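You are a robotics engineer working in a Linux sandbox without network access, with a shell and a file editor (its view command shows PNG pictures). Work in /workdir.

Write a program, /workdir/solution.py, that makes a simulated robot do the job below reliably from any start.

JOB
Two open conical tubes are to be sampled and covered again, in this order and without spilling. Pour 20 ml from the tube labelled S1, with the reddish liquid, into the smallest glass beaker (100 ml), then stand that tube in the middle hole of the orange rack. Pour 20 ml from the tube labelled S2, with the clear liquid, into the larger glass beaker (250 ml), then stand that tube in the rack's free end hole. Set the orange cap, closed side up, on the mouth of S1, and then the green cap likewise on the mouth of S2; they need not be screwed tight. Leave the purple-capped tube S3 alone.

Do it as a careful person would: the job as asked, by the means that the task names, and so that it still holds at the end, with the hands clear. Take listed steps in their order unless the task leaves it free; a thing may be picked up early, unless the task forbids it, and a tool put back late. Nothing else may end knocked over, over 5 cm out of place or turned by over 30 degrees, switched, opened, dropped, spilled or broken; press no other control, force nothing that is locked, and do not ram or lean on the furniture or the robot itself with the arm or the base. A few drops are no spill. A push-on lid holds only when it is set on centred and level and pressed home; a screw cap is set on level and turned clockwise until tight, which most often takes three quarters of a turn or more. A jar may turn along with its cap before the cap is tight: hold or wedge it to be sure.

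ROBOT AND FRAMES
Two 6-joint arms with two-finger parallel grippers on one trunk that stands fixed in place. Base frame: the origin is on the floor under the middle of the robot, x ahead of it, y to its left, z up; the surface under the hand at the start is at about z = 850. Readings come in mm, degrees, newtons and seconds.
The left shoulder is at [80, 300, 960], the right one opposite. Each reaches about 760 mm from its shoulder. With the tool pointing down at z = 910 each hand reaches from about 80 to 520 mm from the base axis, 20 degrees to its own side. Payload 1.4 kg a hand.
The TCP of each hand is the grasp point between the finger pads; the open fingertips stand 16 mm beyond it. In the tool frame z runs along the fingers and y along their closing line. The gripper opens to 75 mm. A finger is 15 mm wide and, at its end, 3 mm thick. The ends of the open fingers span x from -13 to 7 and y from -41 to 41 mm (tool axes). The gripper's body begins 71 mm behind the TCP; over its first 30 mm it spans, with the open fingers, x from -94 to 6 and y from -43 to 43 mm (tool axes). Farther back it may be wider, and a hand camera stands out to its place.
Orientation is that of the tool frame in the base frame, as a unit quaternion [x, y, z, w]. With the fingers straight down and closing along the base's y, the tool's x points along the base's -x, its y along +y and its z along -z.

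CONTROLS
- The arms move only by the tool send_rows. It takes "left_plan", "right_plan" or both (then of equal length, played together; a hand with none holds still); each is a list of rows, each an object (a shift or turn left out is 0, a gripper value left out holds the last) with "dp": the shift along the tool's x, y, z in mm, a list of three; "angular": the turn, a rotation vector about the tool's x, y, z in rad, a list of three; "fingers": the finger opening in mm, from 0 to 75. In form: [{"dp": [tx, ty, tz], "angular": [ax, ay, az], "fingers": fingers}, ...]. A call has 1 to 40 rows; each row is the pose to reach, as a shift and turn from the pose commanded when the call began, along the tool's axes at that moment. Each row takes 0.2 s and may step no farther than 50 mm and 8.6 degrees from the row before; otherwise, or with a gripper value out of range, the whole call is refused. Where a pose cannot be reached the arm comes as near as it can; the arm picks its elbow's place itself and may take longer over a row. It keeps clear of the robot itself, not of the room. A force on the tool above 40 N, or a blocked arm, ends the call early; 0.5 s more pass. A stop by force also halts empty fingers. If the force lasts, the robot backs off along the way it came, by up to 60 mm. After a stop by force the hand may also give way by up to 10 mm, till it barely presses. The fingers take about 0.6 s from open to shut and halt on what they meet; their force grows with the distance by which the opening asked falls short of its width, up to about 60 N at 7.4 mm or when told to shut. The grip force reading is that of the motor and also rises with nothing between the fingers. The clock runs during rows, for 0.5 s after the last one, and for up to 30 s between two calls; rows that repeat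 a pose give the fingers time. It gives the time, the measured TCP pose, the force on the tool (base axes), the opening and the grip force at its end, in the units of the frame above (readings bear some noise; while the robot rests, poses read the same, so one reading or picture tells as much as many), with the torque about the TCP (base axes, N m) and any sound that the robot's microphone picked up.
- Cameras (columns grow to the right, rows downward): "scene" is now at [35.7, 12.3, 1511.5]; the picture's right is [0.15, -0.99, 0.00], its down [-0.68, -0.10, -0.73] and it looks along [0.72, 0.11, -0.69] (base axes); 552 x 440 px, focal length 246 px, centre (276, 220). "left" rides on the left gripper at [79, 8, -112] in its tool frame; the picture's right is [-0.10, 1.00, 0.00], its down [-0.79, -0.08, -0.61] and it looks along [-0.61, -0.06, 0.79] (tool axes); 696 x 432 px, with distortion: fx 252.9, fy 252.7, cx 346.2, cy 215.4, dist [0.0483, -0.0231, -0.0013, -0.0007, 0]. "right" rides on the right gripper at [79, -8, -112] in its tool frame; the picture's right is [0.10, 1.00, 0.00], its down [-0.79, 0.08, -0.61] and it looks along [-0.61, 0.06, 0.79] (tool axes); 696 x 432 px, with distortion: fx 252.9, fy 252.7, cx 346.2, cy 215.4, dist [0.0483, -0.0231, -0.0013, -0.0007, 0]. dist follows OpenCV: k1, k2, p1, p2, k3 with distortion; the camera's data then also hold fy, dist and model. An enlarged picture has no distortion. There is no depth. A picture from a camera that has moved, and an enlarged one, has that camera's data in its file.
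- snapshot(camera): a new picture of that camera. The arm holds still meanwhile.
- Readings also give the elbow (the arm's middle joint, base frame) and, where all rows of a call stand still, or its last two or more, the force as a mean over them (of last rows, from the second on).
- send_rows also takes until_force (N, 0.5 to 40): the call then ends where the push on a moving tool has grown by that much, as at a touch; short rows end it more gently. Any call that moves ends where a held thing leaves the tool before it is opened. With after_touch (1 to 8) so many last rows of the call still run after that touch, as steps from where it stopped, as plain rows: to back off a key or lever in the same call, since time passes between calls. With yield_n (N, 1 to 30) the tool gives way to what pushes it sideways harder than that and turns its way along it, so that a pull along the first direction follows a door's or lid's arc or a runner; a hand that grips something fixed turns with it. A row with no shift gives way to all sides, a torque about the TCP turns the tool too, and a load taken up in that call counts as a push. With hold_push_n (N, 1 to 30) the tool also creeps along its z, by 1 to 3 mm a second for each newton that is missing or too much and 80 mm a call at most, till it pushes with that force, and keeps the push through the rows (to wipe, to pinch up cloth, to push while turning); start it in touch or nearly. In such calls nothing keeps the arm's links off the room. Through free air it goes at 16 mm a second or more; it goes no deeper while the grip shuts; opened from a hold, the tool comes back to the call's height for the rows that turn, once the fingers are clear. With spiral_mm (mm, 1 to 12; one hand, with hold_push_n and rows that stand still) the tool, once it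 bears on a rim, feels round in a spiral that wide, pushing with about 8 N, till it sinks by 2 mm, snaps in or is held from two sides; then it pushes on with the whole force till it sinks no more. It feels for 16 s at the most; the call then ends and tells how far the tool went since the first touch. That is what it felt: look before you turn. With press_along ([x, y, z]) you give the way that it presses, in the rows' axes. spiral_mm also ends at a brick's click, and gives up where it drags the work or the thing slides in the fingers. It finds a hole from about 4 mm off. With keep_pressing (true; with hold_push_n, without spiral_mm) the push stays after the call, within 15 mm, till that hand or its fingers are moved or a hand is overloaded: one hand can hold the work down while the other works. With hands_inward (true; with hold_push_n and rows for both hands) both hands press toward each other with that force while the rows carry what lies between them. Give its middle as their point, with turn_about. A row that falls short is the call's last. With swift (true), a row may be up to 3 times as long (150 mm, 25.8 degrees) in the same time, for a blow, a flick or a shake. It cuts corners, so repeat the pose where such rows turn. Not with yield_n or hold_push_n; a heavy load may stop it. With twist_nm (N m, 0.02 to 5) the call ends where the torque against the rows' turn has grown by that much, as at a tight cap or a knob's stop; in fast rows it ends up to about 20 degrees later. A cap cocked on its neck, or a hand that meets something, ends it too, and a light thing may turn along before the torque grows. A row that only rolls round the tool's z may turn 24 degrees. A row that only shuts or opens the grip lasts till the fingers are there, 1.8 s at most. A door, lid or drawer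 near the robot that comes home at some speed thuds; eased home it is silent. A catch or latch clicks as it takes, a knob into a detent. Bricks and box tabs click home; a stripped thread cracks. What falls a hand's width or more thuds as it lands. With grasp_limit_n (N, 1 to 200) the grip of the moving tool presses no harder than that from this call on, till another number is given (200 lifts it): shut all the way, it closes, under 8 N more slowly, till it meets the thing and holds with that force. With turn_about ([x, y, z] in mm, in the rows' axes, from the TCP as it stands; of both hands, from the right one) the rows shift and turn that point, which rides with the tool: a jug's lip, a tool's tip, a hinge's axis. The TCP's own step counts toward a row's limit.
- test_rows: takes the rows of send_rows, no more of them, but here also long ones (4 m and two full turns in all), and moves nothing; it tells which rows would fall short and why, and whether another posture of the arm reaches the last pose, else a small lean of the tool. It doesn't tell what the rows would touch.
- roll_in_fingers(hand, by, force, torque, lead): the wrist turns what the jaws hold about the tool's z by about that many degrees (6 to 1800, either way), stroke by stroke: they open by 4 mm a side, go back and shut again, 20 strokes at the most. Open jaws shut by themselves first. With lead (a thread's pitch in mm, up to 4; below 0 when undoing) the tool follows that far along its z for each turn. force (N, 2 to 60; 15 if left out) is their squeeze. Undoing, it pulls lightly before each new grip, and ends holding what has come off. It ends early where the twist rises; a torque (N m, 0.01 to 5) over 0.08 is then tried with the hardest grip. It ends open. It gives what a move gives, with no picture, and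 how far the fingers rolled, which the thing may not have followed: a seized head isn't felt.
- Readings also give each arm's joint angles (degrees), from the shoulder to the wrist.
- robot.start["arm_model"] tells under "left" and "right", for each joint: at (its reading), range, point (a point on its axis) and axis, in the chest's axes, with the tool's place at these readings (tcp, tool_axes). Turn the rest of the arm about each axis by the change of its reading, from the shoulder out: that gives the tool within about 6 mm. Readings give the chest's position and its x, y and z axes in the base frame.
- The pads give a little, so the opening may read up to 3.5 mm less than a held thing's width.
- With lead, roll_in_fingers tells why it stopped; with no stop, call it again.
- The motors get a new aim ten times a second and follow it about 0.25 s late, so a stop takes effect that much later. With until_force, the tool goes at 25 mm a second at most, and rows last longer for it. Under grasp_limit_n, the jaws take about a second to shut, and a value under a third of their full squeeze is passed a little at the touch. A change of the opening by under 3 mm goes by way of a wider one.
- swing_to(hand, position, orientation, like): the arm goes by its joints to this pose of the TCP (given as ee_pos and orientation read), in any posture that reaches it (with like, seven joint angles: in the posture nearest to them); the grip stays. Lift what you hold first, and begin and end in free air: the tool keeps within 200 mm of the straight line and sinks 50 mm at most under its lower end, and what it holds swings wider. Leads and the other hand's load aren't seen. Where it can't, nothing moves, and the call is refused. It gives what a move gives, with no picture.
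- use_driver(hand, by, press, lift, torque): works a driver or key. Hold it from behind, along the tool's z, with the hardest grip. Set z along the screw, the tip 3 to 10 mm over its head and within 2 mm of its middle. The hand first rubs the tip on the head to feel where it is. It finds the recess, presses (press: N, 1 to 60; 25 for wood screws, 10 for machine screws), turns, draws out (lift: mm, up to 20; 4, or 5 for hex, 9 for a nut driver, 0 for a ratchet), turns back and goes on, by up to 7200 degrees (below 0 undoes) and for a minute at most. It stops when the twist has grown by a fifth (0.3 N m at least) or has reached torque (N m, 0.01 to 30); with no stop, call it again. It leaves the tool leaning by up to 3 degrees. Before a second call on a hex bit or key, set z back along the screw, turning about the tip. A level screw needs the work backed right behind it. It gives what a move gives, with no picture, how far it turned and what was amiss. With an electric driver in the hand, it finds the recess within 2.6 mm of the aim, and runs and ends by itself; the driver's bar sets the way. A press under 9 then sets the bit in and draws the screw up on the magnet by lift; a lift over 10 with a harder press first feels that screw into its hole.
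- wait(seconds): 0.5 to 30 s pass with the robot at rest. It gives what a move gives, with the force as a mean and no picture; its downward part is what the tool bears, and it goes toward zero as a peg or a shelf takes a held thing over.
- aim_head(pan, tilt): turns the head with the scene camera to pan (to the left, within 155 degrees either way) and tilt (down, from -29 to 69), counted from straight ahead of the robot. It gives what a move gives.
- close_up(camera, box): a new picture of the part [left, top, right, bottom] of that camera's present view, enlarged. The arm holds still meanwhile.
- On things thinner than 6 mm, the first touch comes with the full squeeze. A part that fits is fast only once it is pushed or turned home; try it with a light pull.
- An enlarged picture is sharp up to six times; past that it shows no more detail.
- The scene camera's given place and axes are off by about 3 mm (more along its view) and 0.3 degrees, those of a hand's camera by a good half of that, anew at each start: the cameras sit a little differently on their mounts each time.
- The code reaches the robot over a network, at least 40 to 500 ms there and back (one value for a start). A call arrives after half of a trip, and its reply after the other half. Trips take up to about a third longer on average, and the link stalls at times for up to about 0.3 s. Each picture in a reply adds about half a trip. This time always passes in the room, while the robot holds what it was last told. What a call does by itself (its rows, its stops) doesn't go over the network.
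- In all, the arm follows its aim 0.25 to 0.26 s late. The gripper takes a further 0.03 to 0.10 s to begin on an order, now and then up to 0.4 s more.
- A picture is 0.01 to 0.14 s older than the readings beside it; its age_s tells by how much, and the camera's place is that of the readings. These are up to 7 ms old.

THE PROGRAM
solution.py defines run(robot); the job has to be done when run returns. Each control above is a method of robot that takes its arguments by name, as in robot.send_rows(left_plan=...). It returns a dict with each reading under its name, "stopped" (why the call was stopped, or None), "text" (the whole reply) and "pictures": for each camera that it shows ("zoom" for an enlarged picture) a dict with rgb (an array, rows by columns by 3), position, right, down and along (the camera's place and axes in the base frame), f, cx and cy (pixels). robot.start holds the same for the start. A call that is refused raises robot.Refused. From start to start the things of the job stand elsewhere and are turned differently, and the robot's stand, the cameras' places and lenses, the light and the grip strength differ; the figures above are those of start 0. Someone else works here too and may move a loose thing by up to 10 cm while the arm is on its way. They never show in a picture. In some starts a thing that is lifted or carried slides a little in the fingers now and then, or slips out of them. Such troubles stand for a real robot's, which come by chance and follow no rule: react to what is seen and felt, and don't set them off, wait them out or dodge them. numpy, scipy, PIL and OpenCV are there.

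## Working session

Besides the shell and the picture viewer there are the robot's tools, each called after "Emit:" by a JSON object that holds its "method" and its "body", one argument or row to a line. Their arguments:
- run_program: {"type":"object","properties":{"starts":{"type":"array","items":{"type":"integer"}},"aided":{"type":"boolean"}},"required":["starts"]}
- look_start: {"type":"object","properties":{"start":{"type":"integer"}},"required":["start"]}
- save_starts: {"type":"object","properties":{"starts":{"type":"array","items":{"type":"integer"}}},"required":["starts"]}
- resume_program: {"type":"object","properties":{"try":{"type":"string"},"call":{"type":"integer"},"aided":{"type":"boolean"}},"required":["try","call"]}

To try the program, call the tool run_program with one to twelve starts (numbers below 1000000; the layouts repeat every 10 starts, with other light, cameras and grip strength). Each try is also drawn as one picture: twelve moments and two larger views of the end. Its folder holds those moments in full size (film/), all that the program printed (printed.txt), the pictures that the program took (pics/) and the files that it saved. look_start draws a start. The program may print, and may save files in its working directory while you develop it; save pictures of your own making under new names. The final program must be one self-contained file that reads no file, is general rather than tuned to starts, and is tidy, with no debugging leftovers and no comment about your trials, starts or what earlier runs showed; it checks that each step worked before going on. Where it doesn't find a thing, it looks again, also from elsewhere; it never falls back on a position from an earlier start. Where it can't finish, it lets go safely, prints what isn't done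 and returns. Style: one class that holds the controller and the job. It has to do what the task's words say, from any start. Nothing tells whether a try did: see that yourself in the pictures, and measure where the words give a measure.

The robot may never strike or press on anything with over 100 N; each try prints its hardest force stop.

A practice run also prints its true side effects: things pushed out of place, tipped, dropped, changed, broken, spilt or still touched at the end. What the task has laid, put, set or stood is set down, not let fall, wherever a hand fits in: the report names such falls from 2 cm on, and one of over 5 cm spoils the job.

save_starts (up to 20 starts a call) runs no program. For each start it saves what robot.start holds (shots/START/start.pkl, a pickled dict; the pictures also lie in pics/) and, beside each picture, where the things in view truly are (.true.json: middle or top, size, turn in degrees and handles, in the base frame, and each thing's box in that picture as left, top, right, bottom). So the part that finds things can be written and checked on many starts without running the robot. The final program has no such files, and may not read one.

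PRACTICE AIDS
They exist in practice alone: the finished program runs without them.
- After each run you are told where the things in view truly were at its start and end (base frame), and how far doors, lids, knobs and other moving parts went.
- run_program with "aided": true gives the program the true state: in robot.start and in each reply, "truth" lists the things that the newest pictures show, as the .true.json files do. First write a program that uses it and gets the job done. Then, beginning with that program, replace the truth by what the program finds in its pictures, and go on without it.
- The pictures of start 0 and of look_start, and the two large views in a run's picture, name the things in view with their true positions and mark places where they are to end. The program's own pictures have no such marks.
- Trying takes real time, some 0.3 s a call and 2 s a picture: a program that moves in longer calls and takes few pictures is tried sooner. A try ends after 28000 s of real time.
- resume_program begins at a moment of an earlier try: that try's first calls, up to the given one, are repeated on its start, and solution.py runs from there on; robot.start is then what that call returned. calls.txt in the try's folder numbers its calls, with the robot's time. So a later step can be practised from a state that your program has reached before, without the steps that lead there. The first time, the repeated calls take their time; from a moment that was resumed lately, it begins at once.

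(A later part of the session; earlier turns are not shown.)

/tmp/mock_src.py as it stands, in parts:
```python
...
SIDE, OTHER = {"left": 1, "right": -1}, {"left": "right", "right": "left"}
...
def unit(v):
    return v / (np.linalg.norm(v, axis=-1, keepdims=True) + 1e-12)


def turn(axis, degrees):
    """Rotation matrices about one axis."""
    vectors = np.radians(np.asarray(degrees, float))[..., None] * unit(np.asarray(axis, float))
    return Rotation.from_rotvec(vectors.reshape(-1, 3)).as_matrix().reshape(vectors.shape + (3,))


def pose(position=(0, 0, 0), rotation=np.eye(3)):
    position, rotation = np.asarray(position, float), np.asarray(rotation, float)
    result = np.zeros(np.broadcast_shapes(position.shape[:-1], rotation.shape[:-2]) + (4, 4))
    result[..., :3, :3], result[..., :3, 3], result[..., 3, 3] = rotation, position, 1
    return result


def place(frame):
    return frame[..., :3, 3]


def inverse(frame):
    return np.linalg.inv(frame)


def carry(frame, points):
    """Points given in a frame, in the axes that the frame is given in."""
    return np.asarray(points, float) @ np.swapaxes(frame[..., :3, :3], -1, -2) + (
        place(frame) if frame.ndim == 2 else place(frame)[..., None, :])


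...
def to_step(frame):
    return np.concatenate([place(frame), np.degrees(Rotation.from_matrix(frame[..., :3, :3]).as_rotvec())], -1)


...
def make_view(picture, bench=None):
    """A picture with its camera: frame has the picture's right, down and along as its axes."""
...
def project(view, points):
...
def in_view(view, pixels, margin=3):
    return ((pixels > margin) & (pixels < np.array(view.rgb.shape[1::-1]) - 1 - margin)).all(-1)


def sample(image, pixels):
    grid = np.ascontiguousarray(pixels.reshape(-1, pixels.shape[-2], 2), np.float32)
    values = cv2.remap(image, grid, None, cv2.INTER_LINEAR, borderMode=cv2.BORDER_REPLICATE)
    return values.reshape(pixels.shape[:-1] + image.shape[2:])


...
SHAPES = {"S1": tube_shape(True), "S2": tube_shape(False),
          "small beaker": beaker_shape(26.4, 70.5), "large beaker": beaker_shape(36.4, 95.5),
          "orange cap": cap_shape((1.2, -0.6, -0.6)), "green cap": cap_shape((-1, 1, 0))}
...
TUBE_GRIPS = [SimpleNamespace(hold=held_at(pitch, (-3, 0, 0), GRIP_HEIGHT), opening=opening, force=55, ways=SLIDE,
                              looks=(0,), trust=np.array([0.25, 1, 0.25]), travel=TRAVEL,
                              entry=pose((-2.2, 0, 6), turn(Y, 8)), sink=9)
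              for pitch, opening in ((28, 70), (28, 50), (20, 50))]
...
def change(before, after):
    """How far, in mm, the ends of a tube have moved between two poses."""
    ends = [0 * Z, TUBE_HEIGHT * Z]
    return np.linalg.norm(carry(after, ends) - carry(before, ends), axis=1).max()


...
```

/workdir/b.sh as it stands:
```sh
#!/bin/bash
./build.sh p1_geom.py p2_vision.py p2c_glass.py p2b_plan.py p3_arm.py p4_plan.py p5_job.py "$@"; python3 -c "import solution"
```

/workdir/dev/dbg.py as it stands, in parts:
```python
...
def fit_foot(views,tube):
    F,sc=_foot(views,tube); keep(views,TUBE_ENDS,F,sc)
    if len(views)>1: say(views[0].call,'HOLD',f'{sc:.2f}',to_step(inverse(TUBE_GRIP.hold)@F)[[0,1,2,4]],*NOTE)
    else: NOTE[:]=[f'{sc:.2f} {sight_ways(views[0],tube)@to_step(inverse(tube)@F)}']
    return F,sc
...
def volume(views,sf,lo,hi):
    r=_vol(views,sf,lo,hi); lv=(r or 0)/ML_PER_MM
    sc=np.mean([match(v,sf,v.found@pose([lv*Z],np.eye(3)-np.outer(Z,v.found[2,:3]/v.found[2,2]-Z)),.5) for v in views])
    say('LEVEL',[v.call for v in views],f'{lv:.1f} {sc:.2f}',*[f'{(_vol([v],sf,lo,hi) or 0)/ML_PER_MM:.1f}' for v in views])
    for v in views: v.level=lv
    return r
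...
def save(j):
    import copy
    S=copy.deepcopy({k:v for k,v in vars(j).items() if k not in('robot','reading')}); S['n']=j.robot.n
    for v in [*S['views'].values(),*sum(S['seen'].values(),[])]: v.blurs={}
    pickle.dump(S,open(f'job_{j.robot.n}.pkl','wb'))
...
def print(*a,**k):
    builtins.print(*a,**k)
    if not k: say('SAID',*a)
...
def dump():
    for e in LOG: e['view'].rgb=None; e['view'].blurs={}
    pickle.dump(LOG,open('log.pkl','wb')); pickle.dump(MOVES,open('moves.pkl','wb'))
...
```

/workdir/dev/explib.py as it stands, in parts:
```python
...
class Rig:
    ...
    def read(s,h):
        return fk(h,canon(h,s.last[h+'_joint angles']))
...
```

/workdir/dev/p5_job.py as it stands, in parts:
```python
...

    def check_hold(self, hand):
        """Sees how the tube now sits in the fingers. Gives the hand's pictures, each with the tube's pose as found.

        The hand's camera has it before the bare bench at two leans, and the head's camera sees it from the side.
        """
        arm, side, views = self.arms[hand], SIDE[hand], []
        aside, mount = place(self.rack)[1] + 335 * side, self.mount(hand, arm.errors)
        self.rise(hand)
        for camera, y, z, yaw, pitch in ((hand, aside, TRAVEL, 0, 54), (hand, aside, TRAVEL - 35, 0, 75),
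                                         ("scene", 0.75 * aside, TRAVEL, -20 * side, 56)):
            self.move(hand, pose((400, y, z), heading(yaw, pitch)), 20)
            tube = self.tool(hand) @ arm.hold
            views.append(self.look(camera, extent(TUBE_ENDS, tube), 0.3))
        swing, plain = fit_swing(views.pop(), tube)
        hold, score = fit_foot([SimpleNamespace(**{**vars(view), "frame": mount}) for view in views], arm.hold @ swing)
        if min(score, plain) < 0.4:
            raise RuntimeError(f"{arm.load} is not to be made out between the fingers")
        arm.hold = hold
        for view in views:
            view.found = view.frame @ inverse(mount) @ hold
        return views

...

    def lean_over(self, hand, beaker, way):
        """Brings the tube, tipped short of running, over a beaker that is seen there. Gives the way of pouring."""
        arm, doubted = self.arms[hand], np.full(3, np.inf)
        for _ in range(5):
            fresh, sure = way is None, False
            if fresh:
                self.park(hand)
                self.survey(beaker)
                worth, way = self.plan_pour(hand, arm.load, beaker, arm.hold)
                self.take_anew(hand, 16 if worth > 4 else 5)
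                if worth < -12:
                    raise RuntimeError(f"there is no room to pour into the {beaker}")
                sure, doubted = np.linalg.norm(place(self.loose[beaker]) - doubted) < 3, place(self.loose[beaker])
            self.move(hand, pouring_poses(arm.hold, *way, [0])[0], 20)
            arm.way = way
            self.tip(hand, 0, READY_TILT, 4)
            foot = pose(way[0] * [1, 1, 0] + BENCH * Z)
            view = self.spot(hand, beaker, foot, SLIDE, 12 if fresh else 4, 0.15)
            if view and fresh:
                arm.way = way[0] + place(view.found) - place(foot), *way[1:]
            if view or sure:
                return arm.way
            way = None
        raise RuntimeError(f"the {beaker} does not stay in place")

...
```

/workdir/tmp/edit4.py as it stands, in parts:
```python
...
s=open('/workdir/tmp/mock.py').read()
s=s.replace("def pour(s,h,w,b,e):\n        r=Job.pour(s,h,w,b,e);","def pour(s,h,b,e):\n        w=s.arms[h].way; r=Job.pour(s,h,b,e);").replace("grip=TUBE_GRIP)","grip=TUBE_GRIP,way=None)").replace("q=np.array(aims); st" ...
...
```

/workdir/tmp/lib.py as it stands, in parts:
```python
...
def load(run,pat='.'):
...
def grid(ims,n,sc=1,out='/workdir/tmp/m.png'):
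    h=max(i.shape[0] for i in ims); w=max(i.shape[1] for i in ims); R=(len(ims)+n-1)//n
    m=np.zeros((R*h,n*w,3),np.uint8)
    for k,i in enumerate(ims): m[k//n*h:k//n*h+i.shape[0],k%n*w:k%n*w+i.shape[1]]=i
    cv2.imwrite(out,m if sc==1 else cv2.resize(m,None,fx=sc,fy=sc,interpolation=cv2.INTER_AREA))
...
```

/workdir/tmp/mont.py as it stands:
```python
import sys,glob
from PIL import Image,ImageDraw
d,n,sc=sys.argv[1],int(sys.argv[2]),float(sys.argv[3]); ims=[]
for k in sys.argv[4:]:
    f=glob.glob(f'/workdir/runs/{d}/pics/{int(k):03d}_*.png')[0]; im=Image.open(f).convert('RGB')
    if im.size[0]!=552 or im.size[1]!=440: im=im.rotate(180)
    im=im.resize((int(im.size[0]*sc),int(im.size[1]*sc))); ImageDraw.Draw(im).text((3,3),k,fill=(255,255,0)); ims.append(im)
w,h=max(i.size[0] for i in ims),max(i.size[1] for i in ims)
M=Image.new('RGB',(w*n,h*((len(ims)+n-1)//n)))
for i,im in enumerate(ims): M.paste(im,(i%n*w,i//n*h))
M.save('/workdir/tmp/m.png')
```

View /workdir/tmp/m.png

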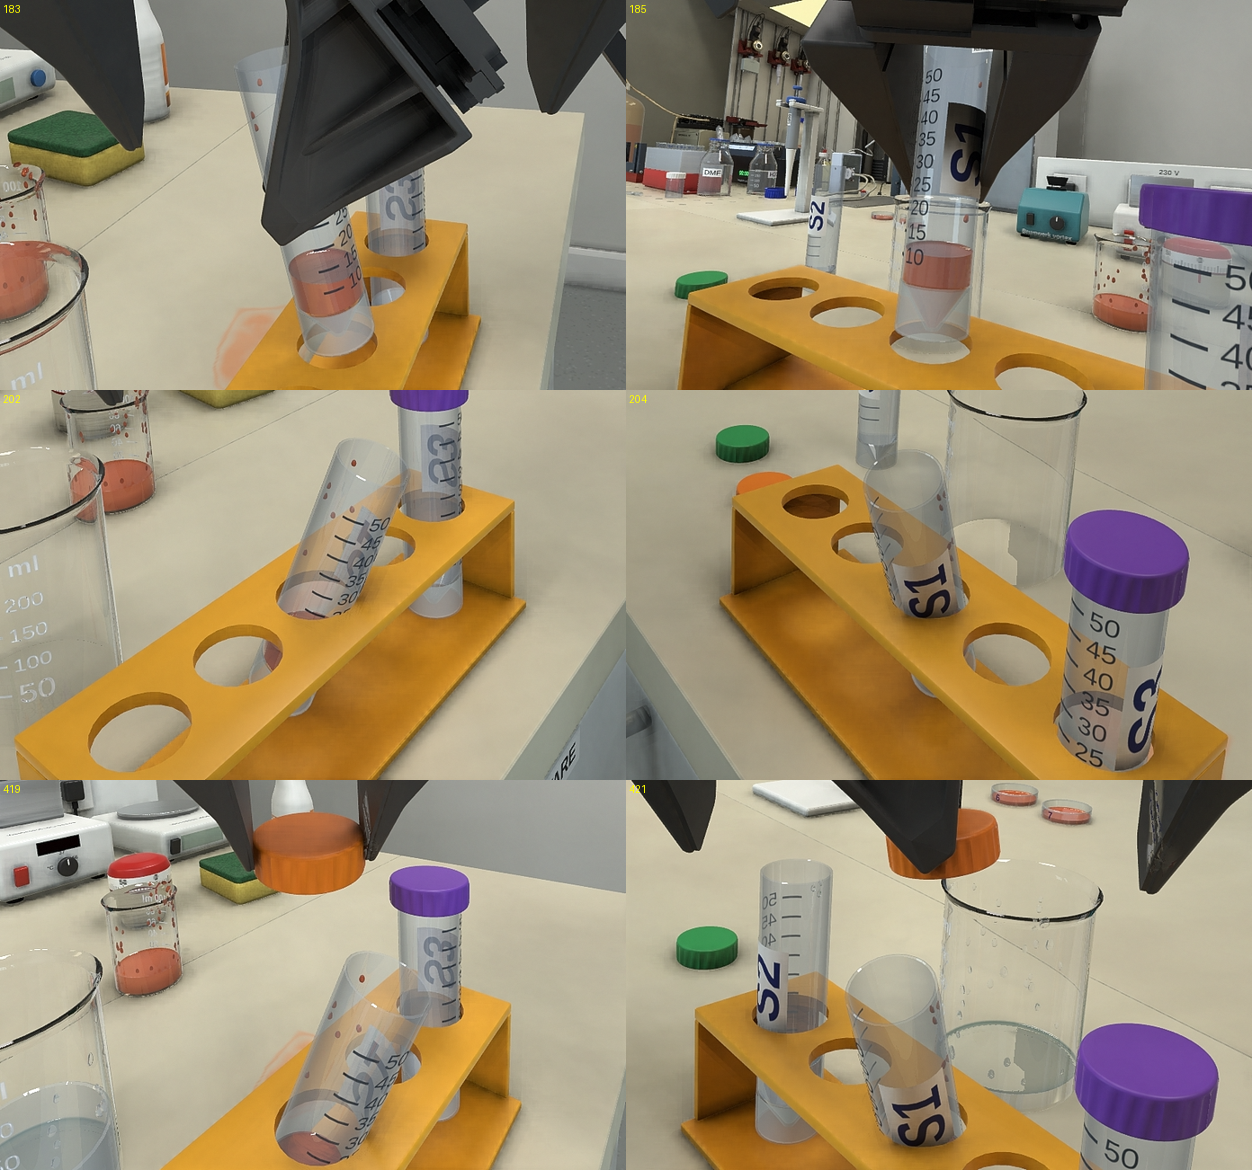

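```bash
cd /workdir && cat > dev/e17.py <<'EOF'


def run(robot):
    def see(tag, o):
        for cam in ("left", "right"):
            p = robot.snapshot(camera=cam)
        t = [t for t in p.get("truth", []) if t["name"] == "sample tube" and abs(t["centre"][1] + 50) < 20]
        print(tag, o["right_ee_pos"], o["right_grip_width"], o["right_wrist_force"], [(x["centre"], x.get("tilt")) for x in t],
              "pitch", round(float(np.degrees(np.arcsin(-Rotation.from_quat(o["right_orientation"]).as_matrix()[2, 2]))), 1))
    see("down", robot.start)
    for w in (32, 38, 46):
        see(w, robot.send_rows(right_plan=[{"fingers": w}] * 4))
    see("wait", robot.wait(seconds=1))
EOF
./b.sh e17.py
```

```text
(no output)
```

Emit:
{"method": "resume_program", "body": {
  "try": "041_start110",
  "call": 160,
  "aided": true
}}

```text
start 110: the program ran to its end; ended at 282 s after 14 calls; force stops 0; side effects: tube rack is still touched; picture: runs/042_start110/film.png
truly, at the start (base frame, mm): sample tube middle [608.0, -211.0, 906.0], turned -131.0 degrees; beaker middle [658.0, -113.0, 886.0], turned 34.0 degrees; tube rack hole 3 top [430.0, -50.0, 854.0], turned -90.0 degrees; sample tube middle [548.0, 138.0, 906.0], turned -178.0 degrees; beaker middle [541.0, 11.0, 898.0], turned -131.0 degrees; tube rack hole 1 top [430.0, 34.0, 854.0], turned -90.0 degrees; tube cap middle [460.0, 130.0, 856.0], turned -90.0 degrees; tube cap middle [480.0, 200.0, 856.0], turned -90.0 degrees; sample tube middle [430.0, -134.0, 910.0], turned -90.0 degrees; tube cap middle [430.0, -134.0, 964.0], turned -90.0 degrees; tube rack middle [430.0, -50.0, 877.0], turned -90.0 degrees; tip drawer middle [575.0, 450.0, 716.0], slid to 0.0 (shut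 0.0, open 380.0); sponge middle [750.0, -290.0, 866.0]; lab cleaner bottle trigger middle [743.0, -395.0, 1030.0], turned to -0.0 degrees (shut 0.0, open 20.0); pipette stand middle [740.0, 450.0, 959.0], turned -90.0 degrees; hand pipette middle [740.0, 450.0, 985.0], turned -90.0 degrees
truly, at the end (base frame, mm): sample tube middle [428.0, -51.0, 912.0], turned -126.0 degrees; beaker middle [658.0, -113.0, 886.0], turned 34.0 degrees; tube rack hole 3 top [431.0, -50.0, 854.0], turned -90.0 degrees; sample tube middle [548.0, 138.0, 906.0], turned -178.0 degrees; beaker middle [541.0, 11.0, 898.0], turned -131.0 degrees; tube rack hole 1 top [432.0, 34.0, 854.0], turned -90.0 degrees; tube cap middle [460.0, 130.0, 856.0], turned -90.0 degrees; tube cap middle [480.0, 200.0, 856.0], turned -90.0 degrees; tube rack middle [431.0, -50.0, 877.0], turned -90.0 degrees; sample tube middle [431.0, -134.0, 910.0], turned -90.0 degrees; tube cap middle [431.0, -134.0, 964.0], turned -90.0 degrees; dial middle [780.0, -180.0, 898.0], turned to 0.0 degrees (shut 0.0, open 355.0); kitchen timer middle [780.0, -180.0, 867.0], turned -90.0 degrees; sponge middle [750.0, -290.0, 866.0]
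truly, parts that move: tip drawer slides from 0 (shut) to 380 (open) mm: 0 at the start, 0 to 0 on the way, 0 at the end; lab cleaner bottle trigger turns from 0 (shut) to 20 (open) degrees: -0 at the start, -0 to -0 on the way, -0 at the end; dial turns from 0 (shut) to 355 (open) degrees: 0 at the start, 0 to 0 on the way, 0 at the end; heater switch turns from 0 (shut) to 24 (open) degrees: -0 at the start, -0 to -0 on the way, -0 at the end; heater dial turns from 0 (shut) to 140 (open) degrees: 0 at the start, 0 to 0 on the way, 0 at the end
down [428.8, -45.8, 927.6] 26.0 [0.4, -0.3, 2.7] [([432.0, -50.0, 913.0], 1)] pitch 24.6
32 [429.0, -45.9, 927.6] 32.1 [-1.6, -1.9, 2.8] [([428.0, -51.0, 912.0], 21)] pitch 24.5
38 [428.9, -45.7, 927.7] 38.1 [-0.2, -1.6, 3.7] [([428.0, -51.0, 912.0], 21)] pitch 24.5
46 [428.7, -45.4, 927.7] 46.1 [-0.2, 0.4, 1.2] [([428.0, -51.0, 912.0], 21)] pitch 24.3
wait [428.7, -45.3, 927.6] 46.1 [0.3, -0.4, 1.2] [([428.0, -51.0, 912.0], 21)] pitch 24.4
```

```bash
cd /workdir && cp old/solution_041.py solution.py && ls runs/042_start110/pics | grep png | tr '\n' ' '; python3 - <<'EOF'
from PIL import Image
import glob
fs=sorted(glob.glob('/workdir/runs/042_start110/pics/*.png'))
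fs=[f for f in fs if 'scene' not in f and '/000_' not in f][:4]
print(fs)
M=Image.new('RGB',(1240,900))
for i,f in enumerate(fs):
    im=Image.open(f).convert('RGB').rotate(180).crop((190,60,500,285)).resize((620,450),Image.LANCZOS); M.paste(im,(i%2*620,i//2*450))
M.save('/workdir/tmp/m.png')
EOF
```

```text
192_left.png 193_right.png 195_left.png 196_right.png 198_left.png 199_right.png 201_left.png 202_right.png 204_left.png 205_right.png ['/workdir/runs/042_start110/pics/192_left.png', '/workdir/runs/042_start110/pics/193_right.png', '/workdir/runs/042_start110/pics/195_left.png', '/workdir/runs/042_start110/pics/196_right.png']
```

View /workdir/tmp/m.png

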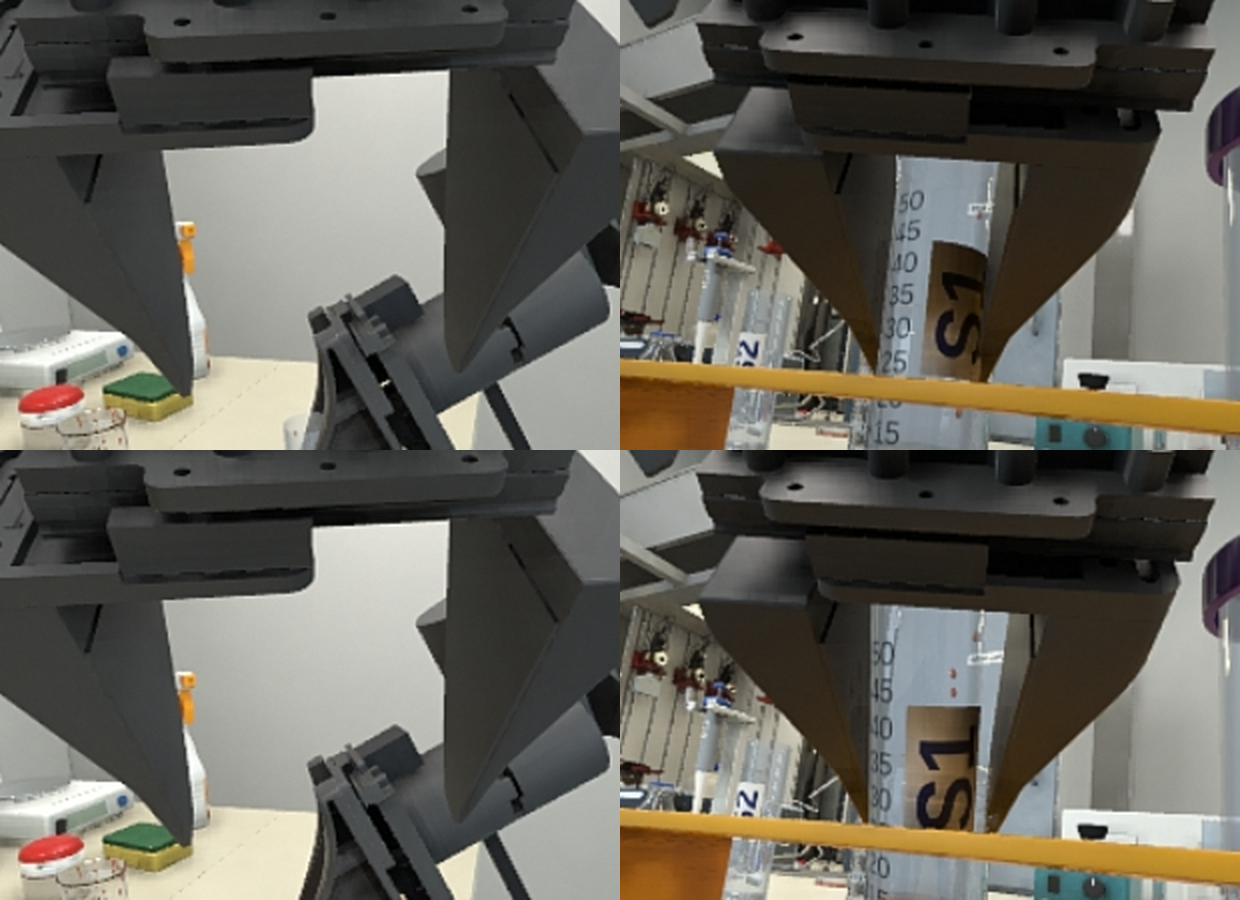

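```bash
cd /workdir && python3 - <<'EOF'
import pickle,glob,re,numpy as np
for d in sorted(glob.glob('runs/040_*')+glob.glob('runs/039_*')+glob.glob('runs/034_*')):
    try: M=pickle.load(open(d+'/moves.pkl','rb'))
    except Exception as e: continue
    L=open(d+'/log.txt').read().split('\n')
    low=[l.split()[3] for l in L if 'LOWER' in l]; ins=[l.split()[-1] for l in L if 'INSPECT' in l][:2]
    w=[(M[i-1]['width']) for i in range(1,len(M)) if 'let_go' in M[i]['tag'] and 'lower_tube' in M[i-1]['tag']]
    w0=[m['width'] for m in M if m['tag'].endswith('take/set_fingers/play') or m['tag'].endswith('take/set_fingers')][1:2]
    print(d[5:],'foot',low,'width',w,w0,'lean',ins)
EOF
```

```text
034_start80 foot ['1.3', '0.1'] width [26.3, 25.9] [26.7] lean ['0.7', '1.1']
034_start81 foot ['2.4', '0.6'] width [27.7, 26.5] [27.4] lean ['2.3', '1.6']
034_start82 foot ['1.3', '0.2'] width [27.3, 26.8] [27.3] lean ['1.9', '0.8']
034_start83 foot ['1.1', '-0.3'] width [26.5, 26.8] [26.5] lean ['2.0', '0.7']
034_start84 foot ['1.7'] width [26.2] [27.0] lean ['1.3']
034_start85 foot ['7.1', '0.9'] width [26.4, 26.4] [26.5] lean ['3.3', '1.2']
034_start86 foot ['1.6', '1.2'] width [27.6, 26.7] [27.8] lean ['2.0', '1.0']
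034_start87 foot ['1.6', '0.9'] width [27.6, 27.0] [27.5] lean ['1.8', '0.7']
034_start88 foot ['2.4', '1.5'] width [26.9, 26.1] [27.1] lean ['1.6', '1.4']
034_start89 foot ['1.1', '0.6'] width [26.4, 26.4] [26.9] lean ['2.1', '2.3']
039_start84 foot ['0.9', '-0.4'] width [26.7, 26.4] [27.0] lean ['2.7', '1.1']
039_start90 foot ['2.3', '-0.3'] width [26.1, 27.0] [26.4] lean ['2.1', '1.8']
039_start91 foot ['1.7', '0.3'] width [26.5, 26.5] [27.4] lean ['1.9', '2.1']
039_start93 foot ['4.8', '5.1'] width [26.4, 26.2] [26.4] lean ['1.7', '2.0']
039_start94 foot ['5.3', '0.3'] width [26.2, 26.3] [27.3] lean ['2.1', '0.8']
039_start95 foot ['1.9', '0.6'] width [26.4, 27.2] [26.5] lean ['1.8', '1.6']
039_start96 foot ['1.6', '1.2'] width [26.2, 26.3] [27.3] lean ['2.1', '1.2']
039_start97 foot ['1.9', '1.0'] width [27.6, 27.3] [27.8] lean ['1.3', '1.8']
039_start98 foot ['1.4', '1.4'] width [27.1, 26.3] [27.4] lean ['2.3', '0.9']
039_start99 foot ['5.3', '0.6'] width [26.3, 26.3] [27.0] lean ['2.3', '1.1']
040_start100 foot ['1.6', '-0.5'] width [26.6, 27.4] [26.6] lean ['1.5', '1.0']
040_start101 foot ['1.5', '0.7'] width [27.6, 26.5] [27.6] lean ['2.4', '1.7']
040_start102 foot ['1.2', '0.4'] width [27.3, 26.9] [27.1] lean ['1.2', '1.4']
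040_start103 foot ['1.8', '-0.6'] width [26.2, 26.4] [26.5] lean ['0.5', '0.7']
040_start104 foot ['0.2', '8.2'] width [26.2, 26.2] [27.1] lean ['1.4', '1.5']
040_start105 foot ['1.4', '1.2'] width [26.5, 27.2] [26.5] lean ['0.8', '1.1']
040_start106 foot ['1.5', '0.7'] width [26.1, 26.4] [27.8] lean ['2.5', '1.7']
040_start107 foot ['2.3', '0.3'] width [26.3, 26.5] [27.6] lean ['1.6', '1.5']
040_start108 foot ['1.6', '1.0'] width [27.1, 26.4] [27.1] lean ['2.0', '0.9']
040_start109 foot ['4.2', '4.7'] width [26.1, 26.4] [26.5] lean ['1.9', '2.1']
```

```bash
cd /workdir && cat runs/041_start110/pics/227_zoom.json | tr -d ' \n' | cut -c1-500; echo; cat > tmp/lv.py <<'EOF'
# levels and holds from the pictures of a plain run
import sys,glob,json,numpy as np
from PIL import Image
sys.path.insert(0,'/workdir/old'); from solution_041 import *
np.set_printoptions(precision=1,suppress=True)
d='/workdir/runs/'+sys.argv[1]; hand,name=('left','S2') if sys.argv[2]=='S2' else ('right','S1')
def load(f,bench=None):
    j=json.load(open(f[:-4]+'.json')); j=j.get('camera',j) if isinstance(j.get('camera'),dict) else j
    j['rgb']=np.array(Image.open(f).convert('RGB')); return make_view(j,bench)
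fs=sorted(glob.glob(d+'/pics/*_zoom.png'))
w=load(sorted(glob.glob(d+f'/pics/*_{hand}.png'))[1]); sc=load(d+'/pics/007_scene.png')
mount=pose((79,8*SIDE[hand],-112),np.linalg.svd(np.eye(3))[0]@Rotation.from_matrix(np.column_stack([[-.1*SIDE[hand],1,0],[-.79,-.08*SIDE[hand],-.61],[-.61,-.06*SIDE[hand],.79]])).as_matrix())
V=[load(f) for f in fs]; hold=TUBE_GRIPS[0].hold
for i in range(len(V)-2):
    t=[v.frame@inverse(mount) for v in V[i:i+2]]
    pit=[np.degrees(np.arcsin(-x[2,2])) for x in t]
    if abs(pit[0]-54)<7 and abs(pit[1]-75)<7 and place(t[0])[1]*SIDE[hand]>200 and place(V[i+2].frame)[2]>1400:
        vs=[load(f,w.bench) for f in fs[i:i+2]]
        best=max((fit_foot([SimpleNamespace(**{**vars(v),'frame':mount}) for v in vs],hold@pose(rotation=turn(Y,s))) +(s,) for s in (-12,-8,-4,0,4)),key=lambda r:r[1])
        for v in vs: v.found=v.frame@inverse(mount)@best[0]
        r=volume(vs,SHAPES[name].surface,11,43)
        print(fs[i][-12:-9],f'score {best[1]:.2f} swing~{best[2]} foot',to_step(inverse(hold)@best[0])[:3],'V',r and round(r,1))
EOF
python3 tmp/lv.py 041_start110 S2; python3 tmp/lv.py 041_start118 S2
```

```text
{"position":[281.4,303.2,1113.8],"right":[0.1503,0.9845,0.0901],"down":[0.2136,-0.1213,0.9693],"along":[0.9653,-0.1265,-0.2285],"f":356.7,"cx":358.1,"cy":280.4,"age_s":0.091}

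227 score 0.80 swing~0 foot [ 1.3 -0.3 -2.4] V 39.8
250 score 0.79 swing~-4 foot [ 5.7 -0.5 -2.5] V 31.0
273 score 0.79 swing~-8 foot [ 8.4 -0.6  5.5] V 31.5
296 score 0.79 swing~-8 foot [ 8.2 -0.5  5.5] V 22.9
309 score 0.79 swing~-4 foot [ 2.  -0.5 13.5] V 18.6
198 score 0.74 swing~0 foot [-0.9  1.2 -0.9] V 41.7
221 score 0.78 swing~-4 foot [-1.7  0.3  9. ] V 34.3
244 score 0.78 swing~-4 foot [-1.6  0.3  9. ] V 28.3
260 score 0.78 swing~0 foot [-3.8  0.3 14.1] V 23.8
280 score 0.76 swing~4 foot [-4.2  0.2 15.3] V 19.7
```

```bash
cd /workdir; ls old; grep -l has_slid old/*/p5_job.py runs/*/solution.py | tr '\n' ' ' | cut -c1-400; f=$(grep -l has_slid runs/*/solution.py | tail -1); echo; grep -A12 "def has_slid" $f; grep -n "has_slid" $f; cat tmp/slides.py | head -30; python3 tmp/slides.py 040 | tail -30 | cut -c1-200
```

```text
dbg.py
dev_018
dev_025
dev_027
dev_029
dev_033
dev_034
dev_034pre
dev_039
dev_040
dev_041
dev_ctx3
dev_ctx4
p1_geom.py
p2_vision.py
p2b_plan.py
p2c_glass.py
p3_arm.py
p4_plan.py
solution_041.py
old/dev_018/p5_job.py old/dev_025/p5_job.py old/dev_027/p5_job.py runs/018_start30/solution.py runs/018_start35/solution.py runs/019_start41/solution.py runs/020_start41/solution.py runs/021_start41/solution.py runs/022_start41/solution.py runs/023_start41/solution.py runs/024_start41/solution.py runs/025_start42/solution.py runs/025_start43/solution.py runs/025_start44/solution.py runs/025_start5

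    def has_slid(self, hand):
        """Tells from one picture whether the tube is plainly no longer where the fingers had it."""
        tube = self.tool(hand) @ self.arms[hand].hold
        views = [self.look(hand, extent(TUBE_ENDS, tube), 0.3)]
        found, score = fit_foot(views, tube)
        return score > 0.6 and abs(to_step(inverse(tube) @ found) @ sight_ways(views[0], tube)[0]) > 2

    # ------------------------------------------------------------ pouring

    def tip(self, hand, way, start, stop, step):
        tilts = np.linspace(start, stop, 2 + int(abs(stop - start) / step))[1:]
        self.follow(hand, pouring_poses(self.arms[hand].hold, *way, tilts))

1092:    def has_slid(self, hand):
1158:            doubt = not doubt and self.has_slid(hand)
1474:wrap('has_slid',lambda j,r,h:say(j.robot.n,'slid?',r,*NOTE))
import re,glob,sys,numpy as np
np.set_printoptions(precision=1,suppress=True,linewidth=170)
N=0
for d in sorted(glob.glob('/workdir/runs/0*')):
    f=(glob.glob(d+'/log.txt')+[d+'/printed.txt'])[0]
    if d[-11:-8]<sys.argv[1]: continue
    out=[];prev=None;N+=1
    for l in open(f):
        if m:=re.search(r'take \w+ (S\d|\w+ cap)',l): prev=np.zeros(4); nm=m[1]; first=True
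        elif (m:=re.search(r'HOLD [\d.]+ \[(.*?)\]',l)) and prev is not None:
            h=np.array(m[1].split(),float); dd=h-prev
            if (np.linalg.norm(dd[:3])>(6 if first else 2.5)) or abs(dd[3])>2.5: out.append(f"{nm}{'lift' if first else 'pour'}{dd}")
            prev=h; first=False
        elif m:=re.search(r'\d+ (S1|S2|orange|green) +[\d.]+ d \[(.*?)\]',l):
            h=np.array(m[2].split(),float)
            if np.linalg.norm(h[:3])>3.5 or abs(h[4])>4.5: out.append(f"{m[1]}set{h}")
    if out: print(d[-11:],*out)
print(N)
40_start104 S2pour[ 2.8 -0.5  0.5 -6.9] S2lift[ 1.8 -0.5  0.2 -2.9] S2pour[ 1.9 -0.7  3.5 -2.2] S2pour[-2.1  0.1  4.7 -0.1] S2pour[ 2.5 -0.2  2.4  0.3]
40_start107 S2pour[ 3.4 -0.5  0.  -2.4] S2pour[  9.9  -0.2   1.9 -11.2] S2pour[ 1.3 -0.1 11.1 -2.5] S2pour[ 0.1 -0.1  3.2  1.1] S2pour[-0.1 -0.1  5.9  1.9]
40_start109 S1pour[ 2.8  0.4 -0.5 -3.3] S1pour[1.  0.4 2.6 0. ] S1pour[ 1.   0.   3.7 -0.9] S2lift[ 5.3 -1.4 -5.1 -4.7] S2pour[  4.6   0.6 -16.2  -2.3] S2pour[-2.2 -0.7  2.9  0.8] S2pour[-5.4  0.1  6.
21
```

```bash
cd /workdir && for d in runs/025_* runs/027_* runs/028_*; do f=$d/log.txt; [ -f $f ] || f=$d/printed.txt; echo "${d:5} $(grep -hE 'slid\?|HOLD' $f | sed -E 's/^[0-9]+ //; s/ swing.*//; s/slid\? //; s/False/F/; s/True/TRUE/; s/ +/ /g' | tr '\n' '|' | cut -c1-620)"; done | head -9
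```

```text
025_start42 59 HOLD 0.78 [ 1.9 -0.2 -1. 1.3]|73 F 0.78 [-0. 0.4 0.1]|80 HOLD 0.80 [ 0.4 -0.2 -0. -0.8]|94 F 0.79 [-0.1 -0.1 0.1]|101 HOLD 0.80 [-0.6 -0.1 0.3 0.4]|155 HOLD 0.77 [-0.2 -0.5 1.6 1. ]|169 F 0.77 [ 0.1 0.1 -0.1]|176 HOLD 0.75 [ 2. -0.8 1.2 -1.8]|184 F 0.77 [ 0.2 -0.3 0. ]|191 HOLD 0.77 [ 0.5 -0.9 1.4 0.9]|
025_start43 60 HOLD 0.82 [ 0.6 0.1 0.1 -6.1]|
025_start44 59 HOLD 0.79 [0.3 0.4 1. 0.5]|73 F 0.45 [-8.3 4. 0.1]|80 HOLD 0.82 [1.1 0.5 0.7 0.5]|88 F 0.51 [-3.4 -1.9 0.3]|95 HOLD 0.83 [ 2. 0.5 0.7 -1.7]|164 HOLD 0.78 [ 0.5 -0.4 -0.4 -0.4]|178 F 0.78 [-0.1 0.1 -0. ]|185 HOLD 0.77 [-0.2 -0.5 -0.4 0.8]|193 F 0.78 [0. 0.3 0. ]|200 HOLD 0.76 [-0.9 -0.5 -0.1 1.5]|208 F 0.77 [ 0.6 -2.6 0. ]|215 HOLD 0.79 [ 0.3 -0.7 -0.4 -0.2]|223 F 0.80 [-0. -0.1 0. ]|230 HOLD 0.78 [ 0.2 -0.7 -0.4 0. ]|
025_start51 61 HOLD 0.77 [-2.5 -0.5 1.4 1.4]|75 F 0.67 [ 0.5 -3.1 -0. ]|82 HOLD 0.76 [-1.8 -0.1 1.5 -0.3]|90 F 0.72 [-0.1 2.1 -0.1]|97 HOLD 0.75 [-1.6 -0.2 1.8 -1.8]|105 F 0.67 [ 0.4 -0.6 -0.2]|112 HOLD 0.72 [-1.3 -0.2 1.7 -2.2]|179 HOLD 0.67 [ 1. 1. -2.3 -0.8]|193 F 0.65 [-0.2 1. -0. ]|200 HOLD 0.67 [ 4.9 0.5 -1.9 -3.5]|208 F 0.69 [0. 1.9 0. ]|215 HOLD 0.64 [ 4.6 0.6 -1.3 -5.6]|255 HOLD 0.78 [ 2.5 0. 3.3 -2.5]|
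027_start43 59 HOLD 0.81 [ 1.4 -0.1 -0.4 -0.4]|73 F 0.77 [ -0.4 -10.3 0.6]|80 HOLD 0.83 [ 9.5 0.7 -0.6 -7.6]|94 F 0.81 [-0.2 -5.1 0.1]|101 HOLD 0.84 [12.1 0.7 -0.4 -9.6]|169 HOLD 0.76 [-5.2 -0.3 -5.7 0.4]|184 F 0.81 [-0.1 0. -0.5]|191 HOLD 0.77 [-4. -0.8 -5.6 -1.2]|199 F 0.83 [ 0.3 -0.1 -0.1]|206 HOLD 0.78 [-3.7 -0.9 -5.7 -1.3]|
027_start45 60 HOLD 0.83 [ 2.6 0.2 -0.3 -0.1]|74 F 0.73 [ 0.4 1.6 -0.4]|81 HOLD 0.83 [ 2.8 0.3 -0.3 -0.5]|89 F 0.54 [12.1 2. -0.3]|96 HOLD 0.84 [ 3. 0.4 -0.5 -0.5]|165 HOLD 0.78 [-2.2 0.3 -0.7 0.2]|179 F 0.77 [ 0. -0.5 -0.1]|186 HOLD 0.78 [-1.8 0. -0.8 -0.1]|194 F 0.78 [ 0.3 -0.1 -0.1]|201 HOLD 0.80 [-1.5 -0.1 -0.8 -0.5]|235 HOLD 0.80 [-1.8 -0.4 -0.8 -0.1]|
027_start46 60 HOLD 0.84 [ 2.4 0.5 -2.4 -0.6]|74 F 0.84 [-0.2 -0.3 0.2]|81 HOLD 0.85 [ 2.6 0.6 -2.3 -0.7]|89 F 0.83 [0.1 0.1 0.1]|96 HOLD 0.85 [ 2.6 0.7 -2.3 -0.9]|127 HOLD 0.84 [ 2.2 1.1 -2.4 0.3]|226 HOLD 0.72 [-0.9 -0.4 -0.4 -1.6]|240 F 0.73 [-1.1 -6.5 0.2]|247 HOLD 0.73 [ 9.8 -0.4 -1.2 -10. ]|261 F 0.64 [ 0.3 -0.3 -0.1]|268 HOLD 0.73 [ 9.7 -0.4 -1.2 -9.9]|276 TRUE 0.66 [ 2.3 -2. -0. ]|279 HOLD 0.73 [ 11.4 -0.4 -7.1 -10.5]|
027_start47 58 HOLD 0.85 [ 2.3 0.8 3.2 -0.4]|82 F 0.70 [ 0.5 -6.5 -0.5]|89 HOLD 0.86 [ 2.4 1. 3.2 -0.9]|97 F 0.87 [ 0. -0.1 -0.2]|104 HOLD 0.87 [ 2.6 1. 3.2 -0.9]|161 HOLD 0.80 [ 0.8 -0.3 -0.2 -0.9]|175 F 0.81 [ 0.2 -0.3 -0.2]|182 HOLD 0.80 [ 1.3 -0.5 -0.2 -1.2]|190 F 0.81 [ 0.3 -0.1 -0.1]|197 HOLD 0.81 [ 1.1 -0.5 -0.3 -1.3]|
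028_start46 59 HOLD 0.83 [-0.1 0.2 -2.1 -0.1]|79 HOLD 0.85 [ 0.5 0.5 -2.1 -0.5]|93 HOLD 0.85 [ 0.3 0.6 -2.1 -0.5]|161 HOLD 0.73 [-0. -0.6 1.4 -1.6]|182 HOLD 0.72 [ 2.5 -0.7 1.1 -4.7]|
```

```bash
cd /workdir && python3 tmp/mont.py 041_start110 4 0.5 296 304 309 311 273 288 227 242 146 154 122 137
```

```text
(no output)
```

View /workdir/tmp/m.png

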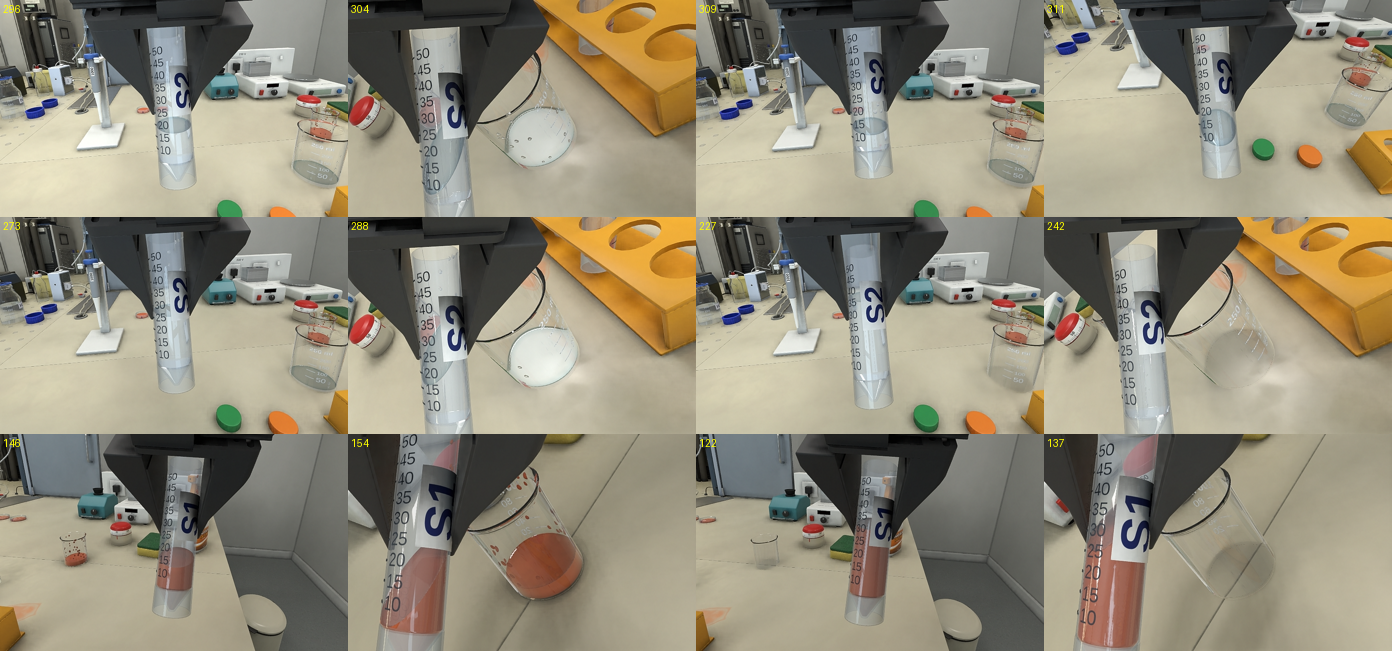

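```bash
cd /workdir && cat tmp/lib.py | cut -c1-220 | head -30; cat tmp/show.py | cut -c1-200 | head -12
```

```text
import pickle,json,sys,glob,re,time
for f in ('p1_geom','p2_vision','p2c_glass','p2b_plan'): exec(open(f'/workdir/dev/{f}.py').read())
TUBE_GRIP,CAP_GRIP=TUBE_GRIPS[0],CAP_GRIPS[0]
np.set_printoptions(precision=2,suppress=True,linewidth=170)
def load(run,pat='.'):
    run=glob.glob(f'/workdir/runs/*{run}*')[-1]
    L=pickle.load(open(f'{run}/log.pkl','rb')); out=[]
    F=sorted((p for p in glob.glob(f'{run}/pics/*.png') if not p.split('/')[-1].startswith('000')),key=lambda p:int(p.split('/')[-1].split('_')[0]))
    for k,e in enumerate(L):
        if 'call' not in e: 
            if 'view' in e: e['view'].rgb=e['view'].rgb.astype(np.float32); e['view'].blurs={}
            out.append(e); continue
        e['label']=f"{e['call']} {e['cam']} {'z' if e['zoom'] else 'w'} {e['tag']} {[v for v in e['load'].values() if v]}"; e['run']=run
        if re.search(pat,e['label']):
            f=F[k:]
            e['view'].rgb=cv2.imread(f[0])[:,:,::-1].astype(np.float32); e['view'].blurs={}; out.append(e)
    return out
def canvas(v,s=2,gain=1): return cv2.resize(np.clip(255*(v.rgb[:,:,::-1]/255)**(1/gain),0,255).astype(np.uint8),None,fx=s,fy=s,interpolation=cv2.INTER_CUBIC)
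def pts(im,uv,col=(255,0,0),s=2,r=1):
    for u in np.reshape(uv,(-1,2)): cv2.circle(im,(int(round((u[0]+.5)*s-.5)),int(round((u[1]+.5)*s-.5))),r,col,-1)
def poly(im,uv,col=(255,0,0),s=2,closed=False): cv2.polylines(im,[((uv+.5)*s*16-8).astype(np.int32)],closed,col,1,cv2.LINE_AA,4)
def grid(ims,n,sc=1,out='/workdir/tmp/m.png'):
    h=max(i.shape[0] for i in ims); w=max(i.shape[1] for i in ims); R=(len(ims)+n-1)//n
    m=np.zeros((R*h,n*w,3),np.uint8)
    for k,i in enumerate(ims): m[k//n*h:k//n*h+i.shape[0],k%n*w:k%n*w+i.shape[1]]=i
    cv2.imwrite(out,m if sc==1 else cv2.resize(m,None,fx=sc,fy=sc,interpolation=cv2.INTER_AREA))
def shape_of(n): return SHAPES.get(n) or (TUBE_TOP if n=='top' else TUBE_ENDS if n=='ends' else PURPLE_CAP)
def draw(v,shape,F,im,s,col=(0,255,0)): pts(im,project(v,carry(F,shape.edges(carry(inverse(F),place(v.frame)))[0])),col,s,1)
exec(open('/workdir/tmp/lib.py').read())
# RUN REGEX NCOLS SCALE [crop width] [nomarks]
run,pat=sys.argv[1:3]; n=int(sys.argv[3]); sc=float(sys.argv[4]); cw=int(sys.argv[5]) if len(sys.argv)>5 else 0
ALL=load(run,'^$'); ims=[]
fits=[f for e in pickle.load(open(glob.glob(f'/workdir/runs/*{run}*')[-1]+'/log.pkl','rb')) for f in e['fits']]
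for e in load(run,pat):
    v=e['view']; im=canvas(v,sc) if sc>=1 else cv2.resize(canvas(v,1),None,fx=sc,fy=sc,interpolation=cv2.INTER_AREA)
    if len(sys.argv)<7:
        for f in fits:
            if e['call'] in f['calls']: draw(v,shape_of(f['name']),f['frame'],im,sc)
        if e.get('rackfit') is not None: pts(im,rack_outline(v,e['rackfit'])[1],(255,0,0),sc,1)
    if e['cam']!='scene': im=im[::-1,::-1].copy()
```

```bash
cd /workdir && cat > tmp/sl.py <<'EOF'
exec(open('/workdir/tmp/lib.py').read())
import os
out=[]
def strip(v,tube,grow=0):
    across=unit(np.cross(carry(inverse(tube),place(v.frame)),Z))
    pts=np.arange(0,113,.25)[:,None,None]*Z+np.arange(-13,13.1,.25)[:,None]*across
    px=project(v,carry(tube,pts)); return sample(v.rgb,px).astype(np.uint8),in_view(v,px)
for d in sorted(glob.glob('/workdir/runs/03[49]_*')+glob.glob('/workdir/runs/040_*')+glob.glob('/workdir/runs/033_*')):
    if not os.path.exists(d+'/log.pkl'): continue
    L=load(d.split('/')[-1],r'(left|right) z .*(check_hold|lean_over/spot)')
    for i,e in enumerate(L):
        if 'lean_over' in e['tag'] and 'check_hold' in L[i-1]['tag'] and i+2<len(L) and 'check_hold' in L[i+1]['tag']:
            h=e['cam']; hold=e['hold'][h]; a,b,c=L[i-2],L[i-1],L[i+1]
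            nxt=next((x for x in pickle.load(open(d+'/log.pkl','rb')) if x['call']>L[i+2]['call']+2),None)
            S=[strip(x['view'],x['tool'][h]@hold) for x in (a,b,e,c)]
            out.append(dict(run=d[-12:],call=e['call'],name=e['load'][h],S=S,d=to_step(inverse(hold)@nxt['hold'][h]),ch=change(hold,nxt['hold'][h])))
pickle.dump(out,open('/workdir/tmp/strips.pkl','wb')); print(len(out),sum(o['ch']>2 for o in out))
sel=[o for o in out if o['ch']>2][:5]+[o for o in out if o['ch']<1][::45]
grid([np.hstack([s[0][::-1,:,::-1] for s in (o['S'][0],o['S'][2],o['S'][3])]) for o in sel[:8]],4)
EOF
time python3 tmp/sl.py
```

```text
231 62
real	0m20.671s
user	0m13.880s
sys	0m1.145s
```

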